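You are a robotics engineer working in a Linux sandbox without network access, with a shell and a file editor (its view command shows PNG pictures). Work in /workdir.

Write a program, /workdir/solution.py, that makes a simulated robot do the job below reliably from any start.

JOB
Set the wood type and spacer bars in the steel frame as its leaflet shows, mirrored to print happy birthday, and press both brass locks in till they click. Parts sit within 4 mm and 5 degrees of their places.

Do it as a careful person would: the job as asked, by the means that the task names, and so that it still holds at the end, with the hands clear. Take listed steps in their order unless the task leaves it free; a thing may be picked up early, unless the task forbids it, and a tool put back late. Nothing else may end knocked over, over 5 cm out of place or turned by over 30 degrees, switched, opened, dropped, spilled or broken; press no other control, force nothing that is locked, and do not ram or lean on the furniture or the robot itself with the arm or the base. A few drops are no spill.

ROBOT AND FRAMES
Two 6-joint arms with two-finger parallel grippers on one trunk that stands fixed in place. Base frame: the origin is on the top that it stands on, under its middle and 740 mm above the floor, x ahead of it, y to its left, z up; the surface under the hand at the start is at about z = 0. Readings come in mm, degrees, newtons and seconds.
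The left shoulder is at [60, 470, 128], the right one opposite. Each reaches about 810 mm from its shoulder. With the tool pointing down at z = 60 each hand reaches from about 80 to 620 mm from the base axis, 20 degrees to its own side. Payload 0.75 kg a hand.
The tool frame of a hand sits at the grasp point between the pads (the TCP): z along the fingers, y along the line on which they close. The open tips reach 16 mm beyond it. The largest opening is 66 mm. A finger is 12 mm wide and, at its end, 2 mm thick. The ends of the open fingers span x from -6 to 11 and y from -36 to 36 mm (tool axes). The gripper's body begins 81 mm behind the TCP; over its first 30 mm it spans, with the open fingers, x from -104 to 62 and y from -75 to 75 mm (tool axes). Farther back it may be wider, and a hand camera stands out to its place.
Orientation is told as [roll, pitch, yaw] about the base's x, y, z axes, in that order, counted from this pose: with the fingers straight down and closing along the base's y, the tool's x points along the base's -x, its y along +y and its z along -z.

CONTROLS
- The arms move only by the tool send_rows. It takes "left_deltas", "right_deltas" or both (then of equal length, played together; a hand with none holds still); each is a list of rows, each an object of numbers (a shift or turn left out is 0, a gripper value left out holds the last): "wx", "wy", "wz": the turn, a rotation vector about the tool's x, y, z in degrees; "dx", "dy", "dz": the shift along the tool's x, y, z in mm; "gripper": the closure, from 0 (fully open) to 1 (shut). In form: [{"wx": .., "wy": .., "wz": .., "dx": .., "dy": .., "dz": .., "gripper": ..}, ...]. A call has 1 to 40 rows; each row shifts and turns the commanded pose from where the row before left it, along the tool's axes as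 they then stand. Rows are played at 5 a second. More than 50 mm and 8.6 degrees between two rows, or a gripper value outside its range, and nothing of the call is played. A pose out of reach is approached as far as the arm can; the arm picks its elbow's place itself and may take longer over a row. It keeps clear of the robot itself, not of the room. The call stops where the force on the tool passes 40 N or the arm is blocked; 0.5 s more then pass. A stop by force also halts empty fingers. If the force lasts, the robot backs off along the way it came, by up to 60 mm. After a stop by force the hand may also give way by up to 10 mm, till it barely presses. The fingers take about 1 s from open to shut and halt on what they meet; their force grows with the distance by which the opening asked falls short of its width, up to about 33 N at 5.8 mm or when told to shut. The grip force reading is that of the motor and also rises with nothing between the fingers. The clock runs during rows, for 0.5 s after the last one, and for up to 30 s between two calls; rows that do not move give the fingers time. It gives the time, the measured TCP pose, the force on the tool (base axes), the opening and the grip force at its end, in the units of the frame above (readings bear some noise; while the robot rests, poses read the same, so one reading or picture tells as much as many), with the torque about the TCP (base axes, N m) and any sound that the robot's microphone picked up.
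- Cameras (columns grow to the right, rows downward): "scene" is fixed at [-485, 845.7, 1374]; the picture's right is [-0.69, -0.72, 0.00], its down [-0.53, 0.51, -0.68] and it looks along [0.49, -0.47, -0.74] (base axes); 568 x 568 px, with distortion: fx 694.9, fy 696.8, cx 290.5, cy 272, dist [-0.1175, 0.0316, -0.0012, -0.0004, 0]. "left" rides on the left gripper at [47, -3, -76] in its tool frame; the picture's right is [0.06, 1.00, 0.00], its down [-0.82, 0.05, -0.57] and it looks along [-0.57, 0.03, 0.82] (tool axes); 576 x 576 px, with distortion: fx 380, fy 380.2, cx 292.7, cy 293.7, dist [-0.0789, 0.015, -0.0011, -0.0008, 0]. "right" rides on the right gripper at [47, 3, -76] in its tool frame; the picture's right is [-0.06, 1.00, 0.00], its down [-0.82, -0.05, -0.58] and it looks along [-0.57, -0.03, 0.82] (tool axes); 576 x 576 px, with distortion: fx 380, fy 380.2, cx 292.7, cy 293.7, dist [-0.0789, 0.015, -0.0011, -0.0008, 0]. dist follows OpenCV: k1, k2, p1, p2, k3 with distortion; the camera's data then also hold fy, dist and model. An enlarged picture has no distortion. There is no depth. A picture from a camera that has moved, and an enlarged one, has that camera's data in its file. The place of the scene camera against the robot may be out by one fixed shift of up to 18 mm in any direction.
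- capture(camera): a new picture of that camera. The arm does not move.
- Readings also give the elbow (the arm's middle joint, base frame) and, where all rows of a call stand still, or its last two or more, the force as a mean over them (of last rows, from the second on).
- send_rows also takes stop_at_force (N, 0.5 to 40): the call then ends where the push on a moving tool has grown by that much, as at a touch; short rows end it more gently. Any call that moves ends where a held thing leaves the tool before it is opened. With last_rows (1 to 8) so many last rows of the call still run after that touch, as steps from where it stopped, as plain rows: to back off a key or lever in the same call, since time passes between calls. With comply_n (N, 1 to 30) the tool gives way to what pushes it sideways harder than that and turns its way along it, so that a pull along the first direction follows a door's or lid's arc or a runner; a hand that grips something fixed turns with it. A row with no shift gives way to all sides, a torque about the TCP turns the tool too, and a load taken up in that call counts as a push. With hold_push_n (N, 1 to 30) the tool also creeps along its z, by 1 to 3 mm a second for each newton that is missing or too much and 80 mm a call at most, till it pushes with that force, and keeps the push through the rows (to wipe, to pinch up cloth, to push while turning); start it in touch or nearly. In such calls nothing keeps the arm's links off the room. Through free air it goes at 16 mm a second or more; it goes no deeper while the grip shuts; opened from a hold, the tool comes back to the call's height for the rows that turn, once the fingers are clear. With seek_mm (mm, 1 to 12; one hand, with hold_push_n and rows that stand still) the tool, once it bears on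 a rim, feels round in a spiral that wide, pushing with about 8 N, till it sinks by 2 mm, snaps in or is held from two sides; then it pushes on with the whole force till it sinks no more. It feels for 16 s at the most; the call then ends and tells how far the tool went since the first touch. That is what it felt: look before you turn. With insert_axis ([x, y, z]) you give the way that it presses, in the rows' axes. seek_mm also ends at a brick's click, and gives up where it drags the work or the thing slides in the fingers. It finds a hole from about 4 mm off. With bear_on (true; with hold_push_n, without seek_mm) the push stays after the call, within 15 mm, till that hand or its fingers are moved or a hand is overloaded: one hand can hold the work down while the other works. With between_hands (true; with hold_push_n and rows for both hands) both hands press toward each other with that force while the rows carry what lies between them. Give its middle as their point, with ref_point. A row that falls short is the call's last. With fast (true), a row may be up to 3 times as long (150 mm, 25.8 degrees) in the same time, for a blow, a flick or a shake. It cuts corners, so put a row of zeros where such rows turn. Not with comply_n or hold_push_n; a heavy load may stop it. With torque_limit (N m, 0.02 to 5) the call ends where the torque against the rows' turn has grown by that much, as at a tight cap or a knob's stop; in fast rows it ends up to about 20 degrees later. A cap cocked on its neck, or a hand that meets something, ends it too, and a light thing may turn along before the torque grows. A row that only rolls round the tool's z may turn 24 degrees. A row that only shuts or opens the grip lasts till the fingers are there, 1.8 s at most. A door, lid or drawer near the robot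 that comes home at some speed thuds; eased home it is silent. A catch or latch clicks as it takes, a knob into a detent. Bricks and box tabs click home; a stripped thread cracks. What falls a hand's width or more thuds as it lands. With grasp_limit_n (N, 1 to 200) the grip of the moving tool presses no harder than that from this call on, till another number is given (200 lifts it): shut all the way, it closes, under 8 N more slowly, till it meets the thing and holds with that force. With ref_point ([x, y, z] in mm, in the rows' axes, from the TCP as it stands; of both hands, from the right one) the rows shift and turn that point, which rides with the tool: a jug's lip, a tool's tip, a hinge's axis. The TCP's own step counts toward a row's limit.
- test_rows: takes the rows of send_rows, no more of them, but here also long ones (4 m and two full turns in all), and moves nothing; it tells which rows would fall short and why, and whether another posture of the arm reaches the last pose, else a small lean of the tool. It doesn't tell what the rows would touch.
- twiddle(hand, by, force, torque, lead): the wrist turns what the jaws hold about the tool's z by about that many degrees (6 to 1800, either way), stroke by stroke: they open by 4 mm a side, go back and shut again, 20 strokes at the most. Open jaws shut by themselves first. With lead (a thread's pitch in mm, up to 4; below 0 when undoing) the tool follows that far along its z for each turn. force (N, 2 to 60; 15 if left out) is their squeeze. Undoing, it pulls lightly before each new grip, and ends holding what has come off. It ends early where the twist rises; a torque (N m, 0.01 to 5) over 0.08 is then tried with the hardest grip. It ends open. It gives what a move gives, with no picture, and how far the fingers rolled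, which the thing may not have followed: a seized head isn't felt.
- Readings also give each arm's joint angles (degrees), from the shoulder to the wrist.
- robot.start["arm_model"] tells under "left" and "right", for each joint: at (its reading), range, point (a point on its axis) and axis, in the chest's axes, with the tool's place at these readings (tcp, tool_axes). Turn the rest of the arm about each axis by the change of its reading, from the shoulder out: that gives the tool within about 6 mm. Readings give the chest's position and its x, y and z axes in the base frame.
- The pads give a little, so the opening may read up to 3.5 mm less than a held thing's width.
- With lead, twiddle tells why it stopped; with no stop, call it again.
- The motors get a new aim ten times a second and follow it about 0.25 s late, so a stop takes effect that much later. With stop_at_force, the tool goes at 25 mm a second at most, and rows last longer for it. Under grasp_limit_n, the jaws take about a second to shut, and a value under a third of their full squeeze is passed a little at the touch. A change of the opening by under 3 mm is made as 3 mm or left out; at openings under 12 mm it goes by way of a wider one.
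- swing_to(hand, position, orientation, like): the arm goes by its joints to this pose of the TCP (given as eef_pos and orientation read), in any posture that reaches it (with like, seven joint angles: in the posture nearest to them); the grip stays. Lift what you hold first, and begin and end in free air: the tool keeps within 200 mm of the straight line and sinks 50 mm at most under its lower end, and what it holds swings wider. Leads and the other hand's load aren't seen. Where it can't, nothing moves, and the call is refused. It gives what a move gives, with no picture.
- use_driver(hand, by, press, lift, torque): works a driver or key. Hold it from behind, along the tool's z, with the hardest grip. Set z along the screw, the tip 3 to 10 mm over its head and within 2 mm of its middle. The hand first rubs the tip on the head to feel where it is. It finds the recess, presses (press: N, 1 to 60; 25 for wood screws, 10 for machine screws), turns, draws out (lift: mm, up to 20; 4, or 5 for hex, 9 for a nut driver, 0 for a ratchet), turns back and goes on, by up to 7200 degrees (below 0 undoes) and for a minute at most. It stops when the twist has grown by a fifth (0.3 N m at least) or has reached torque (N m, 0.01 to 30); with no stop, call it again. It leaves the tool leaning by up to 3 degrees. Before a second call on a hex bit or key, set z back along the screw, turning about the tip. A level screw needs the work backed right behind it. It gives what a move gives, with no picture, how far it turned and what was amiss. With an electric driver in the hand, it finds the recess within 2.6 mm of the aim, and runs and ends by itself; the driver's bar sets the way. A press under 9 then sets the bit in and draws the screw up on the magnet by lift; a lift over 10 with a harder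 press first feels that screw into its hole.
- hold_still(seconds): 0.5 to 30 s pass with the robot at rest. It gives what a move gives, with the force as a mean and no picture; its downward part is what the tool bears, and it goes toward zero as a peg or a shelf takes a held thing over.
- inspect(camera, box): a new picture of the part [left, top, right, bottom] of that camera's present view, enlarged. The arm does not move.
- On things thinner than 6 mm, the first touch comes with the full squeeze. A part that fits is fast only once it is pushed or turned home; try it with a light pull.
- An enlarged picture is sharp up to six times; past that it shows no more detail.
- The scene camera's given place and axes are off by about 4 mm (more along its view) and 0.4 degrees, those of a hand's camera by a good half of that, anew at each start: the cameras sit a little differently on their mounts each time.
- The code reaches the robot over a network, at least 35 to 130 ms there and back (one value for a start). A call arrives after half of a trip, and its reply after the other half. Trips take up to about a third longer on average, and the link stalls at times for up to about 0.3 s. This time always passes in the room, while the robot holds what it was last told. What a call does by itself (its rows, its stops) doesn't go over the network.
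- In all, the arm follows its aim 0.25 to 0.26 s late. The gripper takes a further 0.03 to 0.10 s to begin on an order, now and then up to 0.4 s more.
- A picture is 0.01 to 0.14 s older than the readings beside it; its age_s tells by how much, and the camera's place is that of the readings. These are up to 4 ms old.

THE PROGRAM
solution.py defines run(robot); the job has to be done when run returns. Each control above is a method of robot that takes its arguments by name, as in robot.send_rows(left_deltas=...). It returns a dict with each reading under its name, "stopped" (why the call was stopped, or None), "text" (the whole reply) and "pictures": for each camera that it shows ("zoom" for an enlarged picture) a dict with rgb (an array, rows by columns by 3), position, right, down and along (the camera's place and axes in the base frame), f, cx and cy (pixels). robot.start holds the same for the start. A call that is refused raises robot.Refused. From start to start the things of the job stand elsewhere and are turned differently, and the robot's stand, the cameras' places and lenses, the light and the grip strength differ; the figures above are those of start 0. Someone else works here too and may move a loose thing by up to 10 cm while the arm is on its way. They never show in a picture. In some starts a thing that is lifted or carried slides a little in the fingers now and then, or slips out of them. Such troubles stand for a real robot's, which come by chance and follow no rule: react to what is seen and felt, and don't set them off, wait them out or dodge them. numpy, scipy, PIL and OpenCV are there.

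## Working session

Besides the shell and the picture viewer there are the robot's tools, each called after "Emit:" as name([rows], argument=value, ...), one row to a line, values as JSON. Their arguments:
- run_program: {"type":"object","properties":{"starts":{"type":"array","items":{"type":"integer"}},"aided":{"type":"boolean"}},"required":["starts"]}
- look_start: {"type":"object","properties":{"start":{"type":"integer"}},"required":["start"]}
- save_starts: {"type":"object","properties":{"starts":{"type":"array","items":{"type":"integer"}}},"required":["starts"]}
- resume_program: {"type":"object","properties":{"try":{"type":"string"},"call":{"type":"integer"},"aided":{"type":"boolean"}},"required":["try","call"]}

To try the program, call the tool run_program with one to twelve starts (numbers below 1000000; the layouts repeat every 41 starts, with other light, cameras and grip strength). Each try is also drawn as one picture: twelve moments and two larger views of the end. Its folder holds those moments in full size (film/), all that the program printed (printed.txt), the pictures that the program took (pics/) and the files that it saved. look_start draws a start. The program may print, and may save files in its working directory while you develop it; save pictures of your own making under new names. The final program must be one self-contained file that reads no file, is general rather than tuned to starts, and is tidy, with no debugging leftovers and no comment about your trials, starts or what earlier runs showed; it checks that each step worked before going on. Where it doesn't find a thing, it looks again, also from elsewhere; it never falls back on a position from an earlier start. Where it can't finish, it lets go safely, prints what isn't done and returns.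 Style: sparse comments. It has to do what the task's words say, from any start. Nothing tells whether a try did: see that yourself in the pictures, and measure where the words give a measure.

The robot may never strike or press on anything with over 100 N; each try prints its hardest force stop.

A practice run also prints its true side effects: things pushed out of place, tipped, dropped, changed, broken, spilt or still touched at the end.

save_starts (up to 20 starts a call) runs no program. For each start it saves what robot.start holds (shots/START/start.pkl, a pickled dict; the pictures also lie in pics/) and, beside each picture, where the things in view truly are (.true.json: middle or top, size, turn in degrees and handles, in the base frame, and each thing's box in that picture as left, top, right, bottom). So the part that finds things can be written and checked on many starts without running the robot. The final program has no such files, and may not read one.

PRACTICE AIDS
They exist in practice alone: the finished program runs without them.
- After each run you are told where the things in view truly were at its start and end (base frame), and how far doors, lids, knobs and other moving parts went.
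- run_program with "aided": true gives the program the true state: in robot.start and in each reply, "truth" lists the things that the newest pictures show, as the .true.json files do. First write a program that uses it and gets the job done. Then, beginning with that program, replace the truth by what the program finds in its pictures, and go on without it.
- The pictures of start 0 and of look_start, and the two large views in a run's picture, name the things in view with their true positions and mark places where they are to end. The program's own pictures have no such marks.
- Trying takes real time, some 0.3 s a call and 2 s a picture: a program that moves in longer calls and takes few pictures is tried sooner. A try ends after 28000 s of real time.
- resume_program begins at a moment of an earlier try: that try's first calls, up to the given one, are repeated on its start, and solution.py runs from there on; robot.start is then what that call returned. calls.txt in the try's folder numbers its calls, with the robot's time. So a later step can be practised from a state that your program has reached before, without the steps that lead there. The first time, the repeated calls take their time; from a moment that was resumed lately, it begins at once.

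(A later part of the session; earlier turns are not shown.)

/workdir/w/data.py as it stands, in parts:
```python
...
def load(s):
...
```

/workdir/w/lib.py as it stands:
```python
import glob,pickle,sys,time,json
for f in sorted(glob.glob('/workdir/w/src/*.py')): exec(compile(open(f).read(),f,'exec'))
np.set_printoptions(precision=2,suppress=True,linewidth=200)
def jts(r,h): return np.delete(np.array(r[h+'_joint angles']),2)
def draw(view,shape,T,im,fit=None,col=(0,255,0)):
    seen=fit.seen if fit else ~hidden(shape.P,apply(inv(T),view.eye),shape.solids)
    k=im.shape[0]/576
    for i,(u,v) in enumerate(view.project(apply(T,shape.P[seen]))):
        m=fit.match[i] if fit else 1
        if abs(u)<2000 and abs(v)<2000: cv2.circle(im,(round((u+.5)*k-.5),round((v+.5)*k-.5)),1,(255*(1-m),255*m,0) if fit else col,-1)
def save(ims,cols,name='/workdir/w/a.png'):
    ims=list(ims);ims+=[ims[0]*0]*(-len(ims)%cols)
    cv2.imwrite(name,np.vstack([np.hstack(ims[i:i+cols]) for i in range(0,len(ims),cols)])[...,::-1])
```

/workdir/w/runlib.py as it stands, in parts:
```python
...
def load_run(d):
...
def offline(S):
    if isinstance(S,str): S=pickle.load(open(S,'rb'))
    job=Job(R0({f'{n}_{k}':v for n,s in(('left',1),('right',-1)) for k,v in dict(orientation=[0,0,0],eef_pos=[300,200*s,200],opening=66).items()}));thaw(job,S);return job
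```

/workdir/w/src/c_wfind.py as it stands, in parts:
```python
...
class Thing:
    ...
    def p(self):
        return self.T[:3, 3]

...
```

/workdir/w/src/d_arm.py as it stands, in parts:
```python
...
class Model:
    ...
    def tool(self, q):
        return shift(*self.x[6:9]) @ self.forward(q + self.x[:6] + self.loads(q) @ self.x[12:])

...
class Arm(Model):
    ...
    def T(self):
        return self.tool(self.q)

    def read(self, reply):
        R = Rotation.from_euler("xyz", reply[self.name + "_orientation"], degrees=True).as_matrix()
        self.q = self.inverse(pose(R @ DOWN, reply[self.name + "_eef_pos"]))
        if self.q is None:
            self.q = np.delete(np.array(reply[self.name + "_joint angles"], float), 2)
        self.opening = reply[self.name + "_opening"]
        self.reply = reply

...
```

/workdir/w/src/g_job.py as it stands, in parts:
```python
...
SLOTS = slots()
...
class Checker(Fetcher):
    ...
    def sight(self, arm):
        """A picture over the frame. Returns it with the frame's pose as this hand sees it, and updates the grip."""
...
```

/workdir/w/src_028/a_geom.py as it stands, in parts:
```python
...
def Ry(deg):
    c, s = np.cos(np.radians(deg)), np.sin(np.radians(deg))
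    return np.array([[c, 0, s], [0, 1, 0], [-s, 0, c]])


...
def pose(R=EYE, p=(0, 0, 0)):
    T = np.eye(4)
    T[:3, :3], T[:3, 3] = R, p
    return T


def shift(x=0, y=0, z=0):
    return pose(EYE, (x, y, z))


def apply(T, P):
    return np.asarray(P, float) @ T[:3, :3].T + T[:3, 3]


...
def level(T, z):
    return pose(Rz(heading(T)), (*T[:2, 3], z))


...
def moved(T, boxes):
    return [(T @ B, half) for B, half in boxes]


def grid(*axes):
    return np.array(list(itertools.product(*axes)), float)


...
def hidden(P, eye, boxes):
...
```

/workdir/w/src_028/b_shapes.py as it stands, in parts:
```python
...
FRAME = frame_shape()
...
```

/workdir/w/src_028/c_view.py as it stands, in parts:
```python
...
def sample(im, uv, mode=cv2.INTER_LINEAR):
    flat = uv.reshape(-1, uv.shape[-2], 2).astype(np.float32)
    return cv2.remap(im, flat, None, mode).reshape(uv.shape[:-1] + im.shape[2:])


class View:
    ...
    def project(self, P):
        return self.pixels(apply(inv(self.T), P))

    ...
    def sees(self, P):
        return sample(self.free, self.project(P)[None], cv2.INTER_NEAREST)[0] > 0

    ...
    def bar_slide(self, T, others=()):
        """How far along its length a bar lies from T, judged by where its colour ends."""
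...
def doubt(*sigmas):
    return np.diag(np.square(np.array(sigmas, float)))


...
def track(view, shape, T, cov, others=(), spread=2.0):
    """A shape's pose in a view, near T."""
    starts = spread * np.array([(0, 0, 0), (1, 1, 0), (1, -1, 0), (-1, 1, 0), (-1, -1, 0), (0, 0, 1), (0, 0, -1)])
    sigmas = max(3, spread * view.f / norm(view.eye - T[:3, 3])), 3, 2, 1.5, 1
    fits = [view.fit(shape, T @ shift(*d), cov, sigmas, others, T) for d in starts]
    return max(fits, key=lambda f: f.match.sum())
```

```bash
cd /workdir/w; cat src/c_wfind.py
```

```text
RESTS = dict(up=EYE, side=Rx(90), other_side=Rx(-90), end=Ry(90), other_end=Ry(-90), down=Rx(180))
YAWS = np.array([pose(Rz(a)) for a in range(0, 360, 12)])


class Thing:
    def __init__(self, part, T, score=0.0, slot=None):
        self.part, self.T, self.score, self.slot = part, T, score, slot
        self.lead, self.quality, self.whole, self.close, self.tries, self.slide = 0.0, 0.0, 1.0, False, 0, 0.0

    @property
    def p(self):
        return self.T[:3, 3]

    @property
    def box(self):
        return self.T @ self.part.bulk[0], self.part.bulk[1]

    @property
    def upright(self):
        return self.T[2, 2] > 0.75

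    @property
    def strength(self):
        return self.score / dict(block=125, lock=170, bar=450)[self.part.kind]

    @property
    def sure(self):
        return self.strength > 1 and self.lead > 20 and self.whole > 0.9

    def overlaps(self, other):
        mine, its = (apply(t.T, 0.5 * t.part.rim[0] * (1, 1.8 if t.part.kind == "bar" else 1, 1)) for t in (self, other))
        rise = (other.p - self.p) * EYE[2]
        return min(distance(mine + rise, other.box).min(), distance(its - rise, self.box).min()) < 0

    def like(self, other):
        """Whether the two would be handled alike."""
        same_way = angle(self.T[:3, 2], other.T[:3, 2]) < 40 or self.part.kind == "bar"
        if not (self.upright or other.upright):
            return same_way and self.part.kind == other.part.kind
        turned = self.T[:3, 0] @ other.T[:3, 0]
        return same_way and self.part is other.part and (abs(turned) if self.part.twofold else turned) > 0.8


def step(x, low, high):
    return np.clip((x - low) / (high - low), 0, 1)


class Finder(Plan):
    """Finds parts in a view by trying their edges, ink and colours at all likely poses."""

    def __init__(self, view, centre, reach, rests_at):
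        super().__init__(view, centre, SLAB + 14, reach, 1.0)
        self.rests_at = rests_at
        L = cv2.GaussianBlur(np.log(self.warp(view.rgb).astype(np.float32) + 10), (0, 0), 0.8)
        red, yellow = L[..., 0] - L[..., 1], 2.2 * L[..., 1] - L[..., 2] - 1.2 * L[..., 0]
        usual = np.median(yellow[self.free > 0]) if self.free.any() else 0.0
        yellow = yellow - usual
        grey = L[..., :2].mean(2)
        dark = np.tanh(cv2.morphologyEx(grey, cv2.MORPH_BLACKHAT, np.ones((11, 11), np.uint8)) / 0.3)
        brass = step(yellow, 0.3, 0.55)
        glare = step(L[..., 1], 5.45, 5.53)
        ruddy = cv2.morphologyEx((red - 0.8 * yellow) * self.free, cv2.MORPH_TOPHAT, np.ones((35, 35), np.uint8))
        self.orange = step(ruddy, 0.1, 0.22) * step(L[..., 0], 4.2, 4.6) * step(-yellow, -0.06, 0) * self.free
        dull = 1 - step(L[..., 0], 3.6, 4.3)
        wood = 0.6 * step(yellow, 0, 0.12) - 0.2 - 0.8 * dark - brass - self.orange - dull
        colours = [wood, 2 * dark - 0.7, 1.2 * brass + 0.4 * glare * (1 - brass) - 0.4 - dull, 1.2 * self.orange - 0.6]
        busy = [cv2.blur(cv2.blur(np.maximum(m - 0.25, 0), (37, 37)), (21, 21)) for m in self.maps]
        self.busy = np.max([np.sqrt(np.abs(busy[k] * busy[k + 4])) for k in range(4)], 0) * self.free
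        self.maps = (np.array([m - 0.3 for m in self.maps] + colours) * self.free).astype(np.float32)

    def probes(self, part, T):
        """For poses T of a part: where to look in which map, and with what weight."""
        R, p = T[:, :3, :3].transpose(0, 2, 1), T[:, None, :3, 3]
        eye = (self.view.eye - p) @ T[:, :3, :3]
        P, D = part.rim
        seen = ((np.abs(P) > part.half - 0.01) & (np.sign(P) * eye > np.abs(P))).any(2)
        uv, k = self.edges(P @ R + p, D @ R)
        length = np.sqrt(1 - (unit(eye - P) * D).sum(2) ** 2) * 8 * part.half.sum() / len(P)
        S = part.spots
        area = np.maximum((unit(eye - S[:, :3]) * S[:, 3:6]).sum(2), 0) * S[:, 6] * 0.2
        kind = np.broadcast_to(S[:, 7].astype(int), area.shape)
        return np.hstack([uv, self.flat(S[:, :3] @ R + p)]), np.hstack([k, kind]), np.hstack([seen * length, area])

    def scan(self, part, T, reach, stride):
        """The best level shift of each pose, with its score."""
        uv, k, w = self.probes(part, T)
        order = np.argsort(w == 0, axis=1, kind="stable")[:, :(w > 0).sum(1).max()]
        pick = np.arange(len(T))[:, None], order
        uv, k, w = np.round(uv[pick]).astype(int) - reach, k[pick], w[pick].astype(np.float32)
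        w *= ((uv >= 0) & (uv < self.size - 2 * reach)).all(2)
        uv = np.clip(uv, 0, self.size - 2 * reach - 1)
        windows = sliding_window_view(self.maps, (2 * reach + 1,) * 2, (1, 2))[..., ::stride, ::stride]
        n = windows.shape[-1]
        score = (w[:, None] @ windows[k, uv[..., 1], uv[..., 0]].reshape(*k.shape, -1))[:, 0]
        best, T = score.argmax(1), T.copy()
        T[:, :2, 3] += np.column_stack([best % n, best // n]) * stride - reach
        return score.max(1), T

    def likeness(self, part, T):
        """How well a part's face shows its letter or its ribs."""
        facing = unit(self.view.eye - apply(T, (0, 0, part.half[2]))) @ T[:3, 2]
        if part.kind == "bar" or facing < 0.2:
            return 0
        if part.kind == "block":
            (match,), (seen,) = self.view.letter_match(part, T[None])
            return 150 * facing * seen * (match - 0.6) * (seen >= 0.3)
        u = np.arange(-17.5, 17.5, 0.5)
        P = apply(T, grid((-2.5, 0, 2.5), u, part.half[2:]))
        seen = self.view.sees(P).mean()
        line = sample(self.view.log, self.view.project(P)[None])[0, :, 1].reshape(3, -1).mean(0)
        line = line - np.polyval(np.polyfit(u, line, 3), u)
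        ribs = abs(line @ np.exp(2j * np.pi * u / 5)) / len(u) / (line.std() + 0.02)
        return 200 * min(2 * facing, 1) * seen * (ribs - 0.22) * (seen >= 0.3)

    def settle(self, part, T, others, loose):
        """Fits a part to the edges and scores it."""
        A = np.kron(np.eye(2), T[:3, :3].T)
        cov = A @ doubt(3, 3, 1.5 + loose / 3, loose, loose, 5) @ A.T
        k = self.view.f / norm(self.view.eye - T[:3, 3])
        fit = self.view.fit(part, T, cov, (1.5 * k, k, max(1, 0.6 * k), max(0.8, 0.4 * k)), others)
        uv, k, w = self.probes(part, fit.T[None])
        colour = [sample(self.maps[c], uv[:, k[0] == c])[0] @ w[0, k[0] == c] for c in set(k[0]) if c >= WOOD]
        body = fit.seen[:part.body].sum()
        edges = (fit.match[:body] - 0.35).sum() * 8 * part.half.sum() / part.body + (fit.match[body:] - 0.35).sum()
        off = untwist(inv(T) @ fit.T)
        thing = Thing(part, fit.T, edges + sum(colour) + self.likeness(part, fit.T) - off @ inv(cov) @ off)
        thing.quality = fit.quality
        thing.whole = self.view.sees(apply(fit.T, part.P[:part.body])).mean()
        return thing

    def identify(self, uv, any_rest=False, others=()):
        """The best explanation of what lies near a point of the plan."""
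        xy = self.origin + uv
        tries = []
        for lean, ground, loose in self.rests_at(xy):
            for part in PARTS.values():
                if part.kind == "bar":
                    continue
                rests = ["up"]
                if part.kind == "lock":
                    rests += ["end", "side"] if any_rest else ["end"]
                elif part.name in ("I", "H", "flower") and loose < 2:
                    rests += ["side", "end", "down"] if any_rest else ["side"]
                elif any_rest and loose < 2:
                    rests += ["side", "other_side"]
                T = np.vstack([shift(*xy, ground + part.drop(RESTS[rest])) @ pose(lean)
                               @ YAWS[:15 if part.twofold and rest in ("up", "down") or part.kind == "lock" else 30] @ pose(RESTS[rest])
                               for rest in rests])
                score, T = self.scan(part, T, 14, 2)
                tries += [(score[i], part, T[i], loose) for i in np.argsort(-score)[:4]]
        tries.sort(key=lambda t: -t[0])
        if tries[0][0] < 25:
            return None
        closer = []
        for _, part, T, loose in tries[:24]:
            turns = np.array([pose(Rz(a) @ T[:3, :3], T[:3, 3]) for a in (-6, -3, 0, 3, 6)])
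            score, turns = self.scan(part, turns, 3, 1)
            closer.append((score.max(), part, turns[score.argmax()], loose))
        closer.sort(key=lambda t: -t[0])
        things = [self.settle(part, T, others, loose) for _, part, T, loose in closer[:7]]
        return self.best(things + [self.turned_over(t) for t in things if t.part.kind == "lock"])

    def turned_over(self, thing):
        other = copy.copy(thing)
        other.T = thing.T @ pose(Ry(180))
        other.score += self.likeness(thing.part, other.T) - self.likeness(thing.part, thing.T)
        return other

    @staticmethod
    def best(things):
        best = max(things, key=lambda t: t.score)
        best.lead = best.score - max([t.score for t in things if not best.like(t)] + [0.6 * best.score])
        return best

    def bars(self):
        bar, out = PARTS["bar"], []
        n, labels = cv2.connectedComponents(cv2.morphologyEx((self.orange > 0.5).astype(np.uint8), cv2.MORPH_OPEN, np.ones((5, 5))))
        for label in range(1, n):
            uv = np.argwhere(labels == label)[:, ::-1]
            if len(uv) < 700:
                continue
            axis = np.linalg.eigh(np.cov(uv.T))[1][:, 1]
            mid = self.origin + uv.mean(0)
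            if any(distance(np.r_[mid, t.p[2]], t.box) < 5 for t in out):
                continue
            yaw, rests, tries = np.degrees(np.arctan2(-axis[0], axis[1])), self.rests_at(mid), []
            rests += [(EYE, SLAB / 2, 3.0) for _, ground, _ in rests if ground == 0]
            for (lean, ground, loose), rest in itertools.product(rests, (EYE, Ry(90))):
                T = [pose(lean @ Rz(yaw + a) @ rest, (*mid, ground + bar.drop(rest))) @ shift(y=s)
                     for a in (-6, -3, 0, 3, 6) for s in range(-66, 67, 12)]
                score, T = self.scan(bar, np.array(T), 6, 2)
                if score.max() > 40:
                    tries.append(self.settle(bar, T[score.argmax()], (), loose))
            out += [self.best(tries)] if tries else []
        return [t for t in out if t.score > 200 and t.quality > 0.4]

    def fallen(self, part, uv, drop):
        """The best pose of a part that came to rest anyhow near a point of the plan; drop sets poses down on the ground."""
        if part.kind == "bar":
            T = [pose(Rz(a) @ Rx(b) @ Ry(c)) @ shift(y=d) for a, b, c, d in grid(range(0, 180, 4), (-7, 0, 7), (-25, 0, 25), range(-72, 73, 24))]
        else:
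            leans = [EYE] + [turn(a * Rz(d)[:, 0]) for a in (20, 38) for d in range(0, 360, 45)]
            T = [pose(lean @ Rz(a) @ rest) for lean in leans for a in range(0, 360, 15) for rest in RESTS.values()]
        T = shift(*self.origin + uv, self.z) @ np.array(T)
        nods = np.array([pose(turn(a)) for a in np.vstack([[0, 0, 0], EYE, -EYE]) * (2.5 if part.kind == "bar" else 7)])
        for reach, stride, keep in ((14, 2, 60), (4, 1, 30), (3, 1, 12)):
            score, T = map(np.concatenate, zip(*[self.scan(part, drop(T[i:i + 200]), reach, stride) for i in range(0, len(T), 200)]))
            best = T[np.argsort(-score - 8 * (np.abs(T[:, 2, :3]).max(1) > 0.997))[:keep]]
            T = (best[:, None] @ nods).reshape(-1, 4, 4)
        return max((self.settle(part, T, (), 4.0) for T in drop(best)), key=lambda t: t.score)

    def confirm(self, thing, others=()):
        """A known thing, fitted anew."""
        T = np.array([pose(Rz(a) @ thing.T[:3, :3], thing.p) for a in (-3, 0, 3)])
        score, T = self.scan(thing.part, T, 6, 1)
        return self.settle(thing.part, T[score.argmax()], others, 1.5)

    def outline(self, box):
        hull = cv2.convexHull(np.round(self.flat(corners(box))).astype(np.int32))
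        return cv2.fillConvexPoly(np.zeros((self.size,) * 2, np.uint8), hull, 1)

    def erase(self, thing):
        mask = self.outline(thing.box)
        self.maps[:, cv2.erode(mask, np.ones((5, 5))) > 0] = -0.1
        self.busy[cv2.dilate(mask, np.ones((17, 17))) > 0] = 0

    def everything(self, any_rest=False, seeds=()):
        found = self.bars()
        for thing in found:
            self.erase(thing)
        seeds = [np.round(p[:2] - self.origin).astype(int) for p in seeds]
        while seeds or self.busy.max() > 0.022:
            uv = seeds.pop() if seeds else np.array(np.unravel_index(self.busy.argmax(), self.busy.shape)[::-1])
            thing = self.identify(uv, any_rest)
            cv2.circle(self.busy, uv.tolist(), 18, 0, -1)
            if thing and thing.score > 25 and not thing.sure and np.abs(thing.p[:2] - self.origin - uv).max() > 10:
                again = self.identify(np.round(thing.p[:2] - self.origin), any_rest)
                thing = again if again and again.score > thing.score else thing
            if thing and thing.score > 40:
                found.append(thing)
                self.erase(thing)
        return found
```

```bash
cd /workdir/w; cat t_ends2.py; echo ------; cat t_meas.py; ls ../runs | awk -F_ '{print $1}' | uniq -c | tail -8
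```

```text
exec(open('runlib.py').read())
ims=[]
for d,n,i in [('027_start4',320,8),('027_start50',281,8),('027_start50',454,0),('027_start6',209,0),('028_start28',68,0),('028_start28',212,0),('028_start19',520,17),('028_start26',242,0)]:
    V,_=load_run('../runs/'+d);v=V[n];job=offline(v.state);arm=job.active;arm.view=lambda:v;_,F=job.sight(arm)
    t=[t for t in job.placed if t.slot is SLOTS[i]][0];job.measure(v,F,t);T=F@shift(0,-t.p[1])@t.T
    im=v.rgb.copy();u=np.arange(-130,130,.5)
    P=apply(T,grid((-3,0,3),u,(7.5,)));uv=v.project(P);seen=v.sees(P).reshape(3,-1).all(0)
    red=np.median((sample(v.log,uv[None])[0]@(2,-2.8,.8)).reshape(3,-1),0)
    for a in uv[len(u):2*len(u):8]: cv2.circle(im,np.round(a).astype(int).tolist(),1,(0,255,0),-1)
    pl=np.full((150,576,3),255,np.uint8)
    for k,(r,s) in enumerate(zip(red,seen)):
        if s: cv2.circle(pl,(k+28,int(120-r*100)),1,(0,0,0),-1)
    for k in(-81,81): cv2.line(pl,(28+260+2*k,0),(28+260+2*k,150),(255,0,0))
    cv2.line(pl,(0,120),(576,120),(0,0,255));cv2.line(pl,(0,70),(576,70),(200,200,255))
    ims.append(cv2.resize(np.vstack([im,pl]),None,fx=.7,fy=.7,interpolation=cv2.INTER_AREA))
save(ims,4)
------
exec(open('runlib.py').read())
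from multiprocessing import Pool
def letter_match(view, part, T):
    uv = view.project(part.face @ T[:, :3, :3].transpose(0, 2, 1) + T[:, None, :3, 3])
    seen = sample(view.free, uv, cv2.INTER_NEAREST)
    a, b = (unit(seen * (m - ((m * seen).sum(1) / (seen.sum(1) + 1e-6))[:, None])) for m in (sample(view.log, uv) @ (-2, 0, 1), part.pattern))
    return (a * b).sum(1), seen.mean(1)
NUDGES=np.array([pose(Rz(a),(x,y,0)) for x,y,a in grid(np.arange(-9,9.1,1.5),np.arange(-7.5,7.6,1.5),range(-20,21,5))])
def one(s):
    V,_=load_run(f'../runs/023_start{s}');out=[];last=0
    for n,v in V.items():
        k=len(v.state['placed'])
        job=offline(v.state);arm=job.active
        if k==0 or arm.held or norm(v.tool[:2,3]-job.frame[:2,3])>110: continue
        arm.view=lambda:v
        try: _,F=job.sight(arm)
        except Mishap: continue
        for i,t in enumerate(job.placed):
            if i<k-2 and (n*7+i)%6 and not (t.part.kind=='bar' and i==17): continue
            part=t.part
            others=[Thing(o.part,F@o.T).box for o in job.placed if o is not t]+moved(F,FRAME.solids)
            T=F@level(t.T,FLOOR+part.half[2]);t0=time.time()
            P=part.rim[0];vis=v.sees(apply(T,P[P[:,2]>part.half[2]-.1])).mean()
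            if vis<.4: continue
            m=0
            if part.kind=='block':
                ps=T@NUDGES;mm,sn=letter_match(v,part,ps);j=(mm*np.minimum(sn+.3,1)).argmax();T=ps[j];m=mm[j]
            cov=doubt(2,2,.2,.3,.3,3)
            seated=track(v,part,T,cov,others,1.0 if part.kind=='block' else 2.0)
            a=np.degrees(5/part.half[1])
            alts=[track(v,part,seated.T@pose(Rx(r),(0,0,z)),doubt(4,4,1,1,2,3),others) for r,z in((a,5),(-a,5),(0,10))]
            free=v.fit(part,seated.T,doubt(3,3,4,5,5,3),(5,3,2,1.5,1),others)
            d=untwist(inv(F@SLOTS[i].T)@seated.T)
            out.append(dict(s=s,n=n,i=i,name=part.name,kind=part.kind,new=k>last and i==k-1,vis=vis,m=m,q=seated.quality,cnt=len(seated.match),alt=[f.quality-seated.quality for f in alts],d=d,free=untwist(inv(seated.T)@free.T),fq=free.quality,t=time.time()-t0))
        last=k
    return out
if __name__=='__main__':
    R=sum(Pool(2).map(one,[1,2,3,5,11,13,16,22,25,30,37,38]),[])
    pickle.dump(R,open('meas.pkl','wb'));print(len(R),np.mean([r['t'] for r in R]))
      1 024
      1 025
      1 026
     12 027
     12 028
      1 029
      1 030
     12 031
```

```bash
cd /workdir/w; cat > t_bars.py <<'E'
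exec(open('runlib.py').read())
from multiprocessing import Pool
def one(d):
    V,_=load_run(d);out=[]
    for n,v in V.items():
        if not v.state['placed'] or v.state['active']!=v.arm: continue
        job=offline(v.state);arm=job.active
        if arm.held or norm(v.tool[:2,3]-job.frame[:2,3])>120 or v.tool[2,3]<100: continue
        if job.placed[-1].part.kind!='bar' and n!=max(V): continue
        arm.view=lambda:v
        try: _,F=job.sight(arm)
        except Mishap: continue
        for t in job.placed:
            if t.part.kind!='bar' or (t is not job.placed[-1] and n!=max(V)): continue
            part=t.part;T=F@level(t.T,t.slot.p[2])
            if v.sees(apply(T,part.rim[0])).mean()<.5: continue
            others=[Thing(o.part,F@o.T).box for o in job.placed if o is not t]+moved(F,FRAME.solids)
            cov=doubt(2,2,.2,.3,.3,3)
            a=track(v,part,T,cov,others)
            b=track(v,part,T@pose(Ry(90),(0,0,1)),doubt(.2,2,2,3,.3,.3),others)
            M=F@shift(y=-(inv(F)@a.T)[1,3])@inv(F)@a.T
            u=np.arange(20,130,.5);pr=[]
            for s in(-1,1):
                P=apply(M,grid((-3,0,3),s*u,(8,)));red=sample(v.log,v.project(P)[None])[0]@(2,-2.8,.8)
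                red[~v.sees(P)|hidden(P,v.eye,others)]=np.nan;pr.append(red.reshape(3,-1).mean(0))
            out.append(dict(d=d[8:],n=n,i=SLOTS.index(t.slot),qa=a.quality,qb=b.quality,sa=a.match.sum(),sb=b.match.sum(),xa=(inv(F@t.slot.T)@a.T)[:3,3],xb=(inv(F@t.slot.T)@b.T)[:3,3],pr=pr,slide=v.bar_slide(M,others),z=v.tool[2,3],file=v.file))
    return out
if __name__=='__main__':
    R=sum(Pool(2).map(one,sorted(glob.glob('../runs/02[78]_*')+glob.glob('../runs/031_*')),1),[])
    pickle.dump(R,open('bars.pkl','wb'));print(len(R))
E
time python3 t_bars.py
```

```text
541
real	2m0.428s
user	3m32.387s
sys	0m16.949s
```

```bash
cd /workdir/w; cat > t_bars2.py <<'E'
import pickle,numpy as np,cv2
np.set_printoptions(precision=1,suppress=True,linewidth=200)
R=pickle.load(open('bars.pkl','rb'))
u=np.arange(20,130,.5)
def ends(r):
    o=[]
    for s,red in zip((-1,1),r['pr']):
        fall=np.nan_to_num(np.correlate(red,np.sign(np.arange(4,-5,-1))/4))
        k=(fall>max(.22,.6*fall.max())).argmax()
        o.append(s*(u[4+k+fall[k:k+8].argmax()]-81) if fall[k]>.22 else np.nan)
    return np.array(o)
if __name__=='__main__':
    last=None
    for r in R:
        e=ends(r)
        if np.nanmax(np.abs(np.r_[e,0]))>4: print(r['d'],r['n'],r['i'],e,'q %.2f'%r['qa'],end=' | ')
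    print();print('narrow')
    for r in R:
        if r['qb']>r['qa']-.03 and r['qb']>.5 or (r['d'] in('031_start31','031_start35','031_start39') and r['i']==17 and r['n']<700): print(r['d'],r['n'],r['i'],'%.2f %.2f'%(r['qa'],r['qb']),'%.0f %.0f'%(r['sa'],r['sb']),r['xa'][:1],r['xb'][:1],int(r['z']))
E
python3 t_bars2.py | cut -c1-6000
```

```text
028_start20 245 8 [-11.  nan] q 0.72 | 028_start20 250 8 [-6. -2.] q 0.76 | 028_start20 520 8 [-8. -4.] q 0.80 | 028_start21 68 0 [-19.  nan] q 0.68 | 028_start21 73 0 [-14. -10.] q 0.80 | 028_start21 502 0 [-17.5 -13.5] q 0.73 | 028_start26 225 8 [  nan -37.5] q 0.59 | 028_start26 232 8 [ nan -40.] q 0.64 | 028_start26 242 8 [-41.  -40.5] q 0.17 | 028_start26 247 8 [ nan -26.] q 0.17 | 028_start26 254 8 [  nan -21.5] q 0.19 | 028_start26 259 8 [-24.5 -18.5] q 0.77 | 028_start26 630 8 [-19. -20.] q 0.70 | 031_start31 68 0 [-10.   -5.5] q 0.77 | 031_start31 70 0 [-11.   -5.5] q 0.66 | 031_start31 72 0 [-14.  nan] q 0.71 | 031_start31 75 0 [-8.5  nan] q 0.71 | 031_start32 69 0 [-11.  -5.] q 0.69 | 031_start32 71 0 [-12.   -5.5] q 0.68 | 031_start32 73 0 [ nan -4.5] q 0.71 | 031_start32 75 0 [-8.  -5.5] q 0.67 | 031_start32 444 17 [ nan -4.5] q 0.74 | 031_start32 446 17 [-10.5  -5. ] q 0.72 | 031_start32 448 17 [-13.  nan] q 0.71 | 031_start32 451 17 [-8. nan] q 0.67 | 031_start34 67 0 [-13.5  -9. ] q 0.76 | 031_start34 69 0 [-14.5  -8.5] q 0.66 | 031_start34 71 0 [-17.5 -10. ] q 0.70 | 031_start34 420 17 [-8.   0.5] q 0.58 | 031_start34 422 17 [-10.    1.5] q 0.58 | 031_start34 424 17 [nan  5.] q 0.38 | 031_start34 433 17 [-1.   8.5] q 0.41 | 031_start35 80 0 [14.5 20. ] q 0.74 | 031_start35 82 0 [15.  21.5] q 0.62 | 031_start36 69 0 [ nan -34.] q 0.61 | 031_start36 71 0 [  nan -34.5] q 0.58 | 031_start36 73 0 [-46.5 -33. ] q 0.59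 | 031_start36 455 17 [-25.5 -17.5] q 0.46 | 031_start36 457 17 [ nan -16.] q 0.40 | 031_start36 459 17 [-33.5 -17. ] q 0.42 | 031_start36 469 17 [-9.5 -3. ] q 0.71 | 031_start36 471 17 [-25.5 -15. ] q 0.78 | 031_start36 473 17 [-28.5 -14.5] q 0.43 | 031_start36 475 17 [ nan -12.] q 0.46 | 031_start36 486 17 [  nan -16.5] q 0.62 | 031_start36 488 17 [-27.  -16.5] q 0.67 | 031_start36 490 17 [ nan -16.] q 0.75 | 031_start36 501 17 [ nan -16.] q 0.63 | 031_start36 503 17 [-26.5 -16.5] q 0.63 | 031_start36 505 17 [ nan -16.] q 0.77 | 031_start36 516 17 [ nan -16.] q 0.51 | 031_start36 518 17 [-27.  -16.5] q 0.47 | 031_start36 520 17 [ nan -16.] q 0.39 | 031_start36 531 17 [ nan -16.] q 0.52 | 031_start36 533 17 [-26.5 -16. ] q 0.49 | 031_start36 535 17 [ nan -16.] q 0.69 | 031_start36 546 17 [ nan -16.] q 0.51 | 031_start36 548 17 [-26.5 -16.5] q 0.59 | 031_start36 550 17 [  nan -16.5] q 0.41 | 031_start36 561 17 [ nan -16.] q 0.63 | 031_start36 563 17 [-27.  -16.5] q 0.56 | 031_start36 565 17 [  nan -16.5] q 0.39 | 031_start36 576 17 [ nan -16.] q 0.65 | 031_start36 578 17 [-26.5 -16. ] q 0.56 | 031_start36 580 17 [ nan -16.] q 0.37 | 031_start36 591 17 [ nan -16.] q 0.66 | 031_start36 593 17 [-26.5 -16.5] q 0.55 | 031_start36 595 17 [ nan -16.] q 0.36 | 031_start36 604 17 [-4.5 -2. ] q 0.71 | 031_start36 606 17 [  nan -16.5] q 0.69 | 031_start36 608 17 [-25.5 -16.5] q 0.62 | 031_start36 610 17 [ nan -16.] q 0.36 | 031_start36 619 17 [-4.5 -2.5] q 0.74 | 031_start36 621 17 [ nan -16.] q 0.71 | 031_start36 623 17 [  nan -16.5] q 0.51 | 031_start36 625 17 [ nan -16.] q 0.37 | 031_start36 627 17 [-19.  nan] q 0.34 | 031_start36 637 17 [-23. -16.] q 0.69 | 031_start36 639 17 [-23.  nan] q 0.56 | 031_start36 641 17 [ nan -16.] q 0.41 | 031_start36 648 17 [-7.5 -2. ] q 0.70 | 031_start36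 652 17 [-8. -3.] q 0.36 | 031_start36 654 17 [-5. -2.] q 0.37 | 031_start36 674 17 [ nan -16.] q 0.53 | 031_start36 678 17 [ nan -15.] q 0.28 | 031_start36 680 17 [-19.  -13.5] q 0.33 | 031_start39 69 0 [34.5 42. ] q 0.64 | 031_start39 71 0 [34.5 44.5] q 0.55 | 031_start39 73 0 [35. nan] q 0.60 | 031_start40 277 8 [-46.5   1.5] q 0.81 | 031_start40 279 8 [-46.   1.] q 0.80 | 031_start40 283 8 [-46.5   1.5] q 0.80 | 031_start40 285 8 [-46.   1.] q 0.81 | 031_start40 294 8 [-46.5   1.5] q 0.73 | 031_start40 296 8 [-46.   1.] q 0.80 | 031_start40 305 8 [-46.5   1.5] q 0.77 | 031_start40 307 8 [-46.   1.] q 0.80 | 031_start40 316 8 [-46.5   1.5] q 0.72 | 031_start40 318 8 [-46.   1.] q 0.79 | 031_start41 218 8 [-30. -25.] q 0.72 | 031_start41 220 8 [ nan -25.] q 0.61 | 031_start41 222 8 [-35.  -24.5] q 0.67 | 031_start42 273 8 [19.  24.5] q 0.74 | 031_start42 275 8 [19.  26.5] q 0.69 | 031_start42 277 8 [19.5  nan] q 0.71 | 031_start42 279 8 [nan 21.] q 0.68 | 031_start42 574 17 [-2.  8.] q 0.46 | 031_start42 576 17 [-1.5 11. ] q 0.69 | 031_start78 247 8 [nan 11.] q 0.80 | 031_start78 249 8 [ nan 11.5] q 0.69 | 031_start78 253 8 [nan  8.] q 0.75 | 031_start78 542 17 [nan 9.5] q 0.41 | 031_start78 544 17 [nan 12.] q 0.46 | 031_start78 548 17 [nan -5.] q 0.30 | 031_start78 553 17 [nan  6.] q 0.41 | 031_start78 555 17 [nan 8.5] q 0.48 | 031_start78 559 17 [nan -6.] q 0.35 | 031_start78 565 17 [-5.5 -3. ] q 0.76 | 
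narrow
027_start10 517 0 0.56 0.84 44 71 [1.2] [-0.1] 151
027_start12 558 0 0.52 0.79 44 68 [1.4] [-0.1] 149
027_start14 547 0 0.58 0.81 47 68 [1.2] [-0.2] 150
027_start4 493 0 0.53 0.82 40 69 [1.3] [-0.2] 149
027_start44 523 0 0.54 0.81 44 69 [1.2] [-0.2] 147
027_start44 523 17 0.63 0.62 60 60 [-1.5] [-0.3] 147
027_start46 261 8 0.54 0.57 67 70 [-22.8] [-22.7] 109
027_start46 550 0 0.57 0.83 46 72 [1.6] [0.2] 150
027_start48 530 0 0.58 0.86 47 71 [1.1] [-0.3] 151
027_start50 499 17 0.59 0.62 84 86 [-1.5] [0.8] 108
027_start50 589 8 0.76 0.73 53 74 [1.] [0.8] 104
027_start54 619 0 0.58 0.85 48 73 [1.3] [-0.] 150
027_start6 493 0 0.77 0.83 33 70 [-0.5] [-0.2] 149
027_start63 557 0 0.53 0.78 44 69 [1.2] [-0.2] 149
027_start8 513 0 0.50 0.82 38 70 [1.4] [-0.1] 148
028_start15 509 0 0.55 0.78 40 61 [1.1] [-0.3] 148
028_start15 509 17 0.71 0.69 59 64 [-1.1] [-0.2] 148
028_start17 517 0 0.57 0.81 46 69 [1.1] [-0.3] 148
028_start17 517 17 0.74 0.71 63 67 [-1.] [-0.1] 148
028_start19 209 8 0.63 0.61 76 72 [-21.8] [-22.] 110
028_start19 531 0 0.83 0.85 36 71 [-0.1] [0.1] 149
028_start20 520 0 0.56 0.87 45 70 [1.1] [-0.3] 149
028_start21 502 17 0.63 0.64 59 62 [-0.9] [-0.3] 149
028_start24 492 0 0.80 0.85 36 74 [-0.5] [-0.2] 149
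028_start24 492 17 0.67 0.64 61 61 [-1.1] [-0.2] 149
028_start26 630 0 0.77 0.83 44 65 [-0.3] [-0.] 114
028_start27 206 8 0.60 0.58 74 71 [-18.] [-18.1] 108
028_start27 522 0 0.77 0.83 32 69 [-0.5] [-0.2] 149
028_start28 525 0 0.52 0.83 39 69 [1.4] [-0.2] 149
028_start29 548 0 0.57 0.82 46 68 [1.3] [-0.2] 150
028_start29 548 17 0.64 0.64 48 62 [-0.4] [-0.1] 150
028_start57 224 8 0.70 0.68 87 85 [-21.2] [-21.6] 108
028_start57 429 17 0.60 0.64 86 94 [-1.6] [1.] 109
028_start57 523 0 0.58 0.83 46 69 [1.2] [-0.2] 150
028_start66 516 0 0.57 0.81 44 67 [1.2] [-0.2] 147
031_start31 416 17 0.66 0.76 63 76 [-1.1] [0.3] 148
031_start31 418 17 0.87 0.67 115 100 [1.] [-0.5] 110
031_start31 671 17 0.63 0.58 40 38 [-0.6] [0.2] 121
031_start32 456 17 0.61 0.70 48 53 [-0.6] [-0.3] 148
031_start32 545 0 0.57 0.83 46 70 [1.3] [-0.2] 148
031_start34 420 17 0.58 0.65 54 64 [-1.4] [-2.4] 148
031_start34 523 0 0.57 0.80 45 65 [1.1] [-0.3] 149
031_start35 416 17 0.65 0.71 62 69 [-1.] [-0.2] 149
031_start35 418 17 0.77 0.76 106 113 [0.1] [-1.2] 110
031_start35 693 17 0.62 0.77 38 48 [-0.7] [1.] 122
031_start36 455 17 0.46 0.57 40 56 [-1.6] [-0.4] 149
031_start36 457 17 0.40 0.58 40 57 [-2.9] [1.3] 103
031_start36 473 17 0.43 0.75 43 44 [-0.8] [1.2] 103
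031_start36 484 17 0.69 0.76 57 78 [-2.5] [-3.2] 220
031_start36 486 17 0.62 0.70 48 70 [-2.3] [-3.1] 148
031_start36 488 17 0.67 0.69 54 68 [-1.3] [-2.3] 104
031_start36 490 17 0.75 0.76 73 91 [-0.1] [-1.4] 103
031_start36 499 17 0.54 0.77 52 80 [-2.3] [-3.] 222
031_start36 501 17 0.63 0.71 45 71 [-2.2] [-2.9] 148
031_start36 503 17 0.63 0.71 61 98 [-1.] [-2.1] 103
031_start36 514 17 0.68 0.77 53 78 [-2.2] [-2.9] 221
031_start36 516 17 0.51 0.69 46 68 [-2.5] [-3.] 147
031_start36 518 17 0.47 0.73 45 100 [-3.] [-2.] 103
031_start36 520 17 0.39 0.82 41 86 [-2.2] [-1.1] 103
031_start36 529 17 0.60 0.82 76 111 [-4.6] [-3.4] 221
031_start36 531 17 0.52 0.72 65 95 [-4.5] [-3.2] 147
031_start36 533 17 0.49 0.70 47 68 [-3.2] [-2.4] 104
031_start36 535 17 0.69 0.83 71 86 [-0.1] [-1.4] 103
031_start36 544 17 0.60 0.79 58 85 [-2.4] [-3.1] 221
031_start36 546 17 0.51 0.72 46 71 [-2.7] [-3.2] 145
031_start36 548 17 0.59 0.70 50 68 [-1.1] [-2.3] 104
031_start36 550 17 0.41 0.75 42 89 [0.2] [-1.5] 103
031_start36 559 17 0.67 0.78 74 98 [-2.2] [-3.] 224
031_start36 561 17 0.63 0.75 68 90 [-2.2] [-3.1] 145
031_start36 563 17 0.56 0.68 54 68 [-1.2] [-2.5] 104
031_start36 565 17 0.39 0.68 44 62 [-0.1] [-1.6] 107
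031_start36 574 17 0.66 0.78 74 102 [-2.1] [-3.] 223
031_start36 576 17 0.65 0.74 66 90 [-2.2] [-3.2] 147
031_start36 578 17 0.56 0.68 54 67 [-1.2] [-2.6] 103
031_start36 580 17 0.37 0.65 42 58 [-0.2] [-1.7] 104
031_start36 589 17 0.72 0.76 74 98 [-2.2] [-3.1] 215
031_start36 591 17 0.66 0.73 66 86 [-2.3] [-3.2] 145
031_start36 593 17 0.55 0.67 54 68 [-1.3] [-2.6] 107
031_start36 595 17 0.36 0.68 41 60 [-0.1] [-1.8] 105
031_start36 604 17 0.71 0.76 73 102 [-2.4] [-3.2] 215
031_start36 606 17 0.69 0.74 69 90 [-2.4] [-3.3] 149
031_start36 608 17 0.62 0.66 87 92 [-1.8] [-2.9] 103
031_start36 619 17 0.74 0.73 65 101 [-2.3] [-3.2] 213
031_start36 621 17 0.71 0.68 71 73 [-3.] [-3.7] 151
031_start36 623 17 0.51 0.72 63 90 [-4.3] [-3.4] 102
031_start36 635 17 0.59 0.80 80 111 [-4.6] [-3.1] 215
031_start36 637 17 0.69 0.67 57 56 [-3.5] [-4.] 152
031_start36 639 17 0.56 0.68 37 54 [-3.3] [-4.1] 102
031_start36 641 17 0.41 0.74 49 100 [-1.3] [-1.6] 102
031_start36 648 17 0.70 0.73 56 63 [-3.5] [-3.9] 151
031_start36 672 17 0.68 0.78 69 78 [-2.1] [-1.5] 213
031_start36 674 17 0.53 0.62 33 40 [-3.4] [-2.5] 151
031_start36 685 17 0.45 0.54 27 33 [-3.4] [-1.5] 150
031_start36 692 17 0.50 0.70 35 51 [-2.2] [-1.8] 108
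031_start39 450 17 0.63 0.81 60 80 [-1.] [0.4] 148
031_start39 452 17 0.85 0.69 113 103 [0.7] [-1.] 109
031_start39 727 17 0.56 0.69 37 46 [-0.5] [1.] 121
031_start40 328 0 0.52 0.84 35 65 [1.2] [-0.3] 156
031_start41 529 0 0.55 0.84 45 71 [1.3] [-0.2] 147
031_start42 686 0 0.58 0.80 46 68 [1.1] [-0.3] 147
031_start42 686 8 0.81 0.79 114 113 [-0.4] [-0.1] 147
031_start43 691 0 0.56 0.81 44 66 [1.2] [-0.2] 148
031_start78 578 0 0.81 0.85 34 70 [-0.4] [-0.2] 159
```

```bash
cd /workdir/w; cat > t_bars3.py <<'E'
from t_bars2 import *
def first(r,thr=.22,rel=.45):
    o=[]
    for s,red in zip((-1,1),r['pr']):
        fall=np.nan_to_num(np.correlate(red,np.sign(np.arange(4,-5,-1))/4))
        k=(fall>thr).argmax()
        o.append(s*(u[4+k+fall[k:k+8].argmax()]-81) if fall[k]>.22 else np.nan)
    return np.array(o)
pick=[r for r in R if np.nanmax(np.abs(np.r_[first(r)-ends(r),0]))>2]
print(len(pick))
for r in pick: print(r['d'],r['n'],r['i'],ends(r),first(r))
pick=pick[::max(1,len(pick)//23)][:24]
ims=[]
for r in pick:
    pl=np.full((200,500,3),255,np.uint8)
    for s,p in zip((-1,1),r['pr']):
        for x,y in zip(u,p):
            if y==y: cv2.circle(pl,(int(250+s*(x-15)*2),int(150-y*100)),1,(0,0,0),-1)
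        cv2.line(pl,(250+s*132,0),(250+s*132,200),(0,0,255))
    cv2.line(pl,(0,150),(500,150),(255,0,0));cv2.line(pl,(0,100),(500,100),(255,200,200));cv2.putText(pl,f"{r['d']} {r['n']} {r['i']}",(150,190),0,.5,0);cv2.rectangle(pl,(0,0),(499,199),0)
    ims.append(pl)
ims+=[ims[0]*0]*(-len(ims)%3)
cv2.imwrite('a.png',np.vstack([np.hstack(ims[i:i+3]) for i in range(0,len(ims),3)]))
E
python3 t_bars3.py
```

```text
0Traceback (most recent call last):
  File "/workdir/w/t_bars3.py", line 22, in <module>
    ims+=[ims[0]*0]*(-len(ims)%3)
          ~~~^^^
IndexError: list index out of range
```

View /workdir/w/a.png

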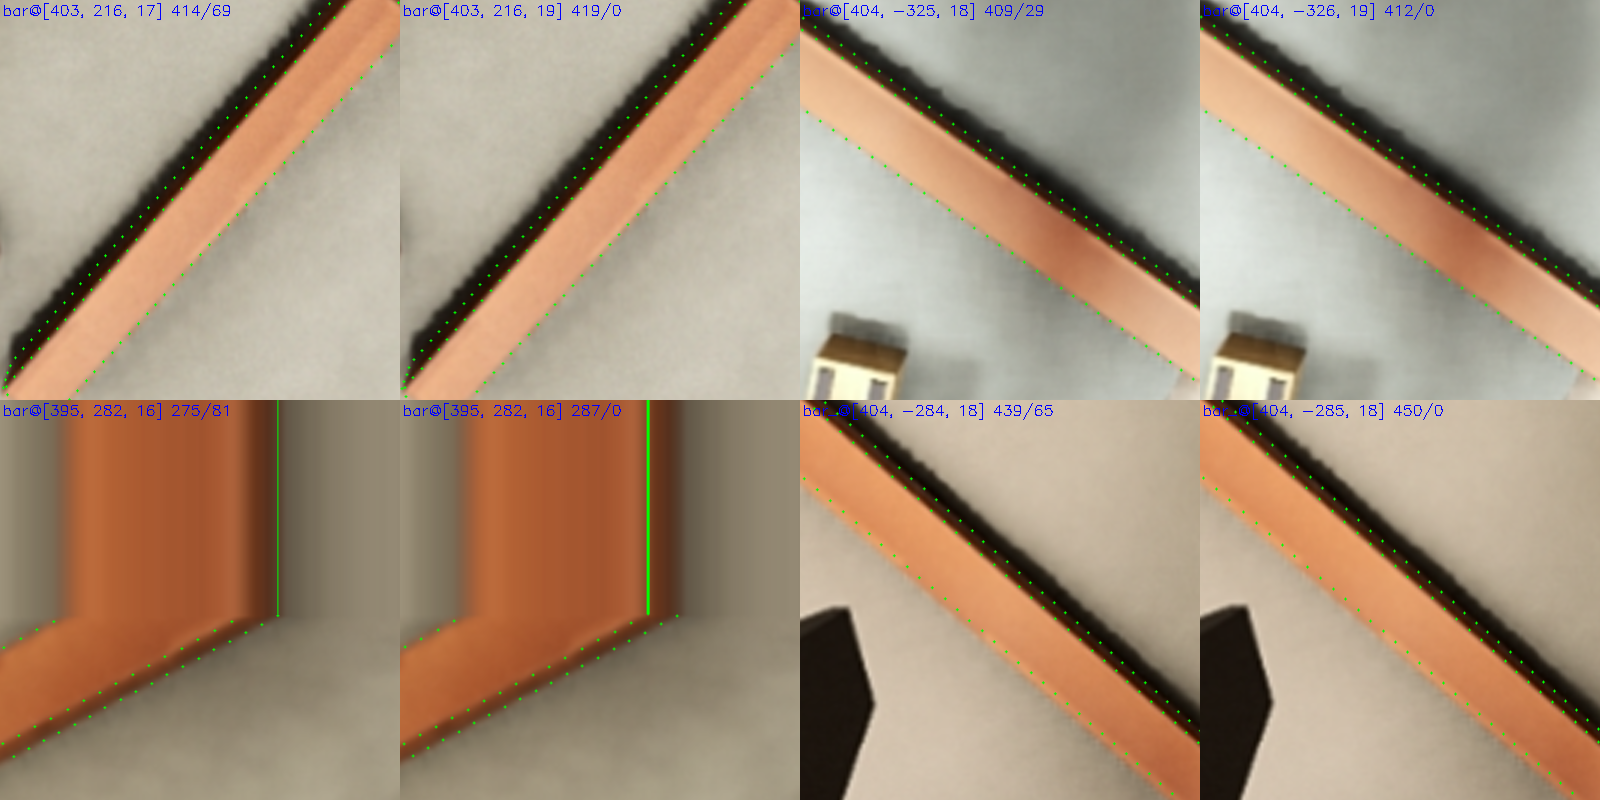

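```bash
cd /workdir/w; cat > t_bars3.py <<'E'
from t_bars2 import *
pick=[r for r in R if r['d']=='031_start40'][:6]+R[::30]
pick=pick[:24]
ims=[]
for r in pick:
    pl=np.full((170,500,3),255,np.uint8)
    for s,p in zip((-1,1),r['pr']):
        for x,y in zip(u,p):
            if y==y: cv2.circle(pl,(int(250+s*(x-15)*2),int(130-y*80)),1,(0,0,0),-1)
        cv2.line(pl,(250+s*132,0),(250+s*132,200),(0,0,255))
    cv2.line(pl,(0,130),(500,130),(255,0,0));cv2.line(pl,(0,90),(500,90),(255,200,200));cv2.putText(pl,f"{r['d']} {r['n']} {r['i']}",(150,160),0,.5,0);cv2.rectangle(pl,(0,0),(499,169),0)
    ims.append(pl)
ims+=[ims[0]*0]*(-len(ims)%3)
cv2.imwrite('a.png',np.vstack([np.hstack(ims[i:i+3]) for i in range(0,len(ims),3)]))
E
python3 t_bars3.py
```

```text
(no output)
```

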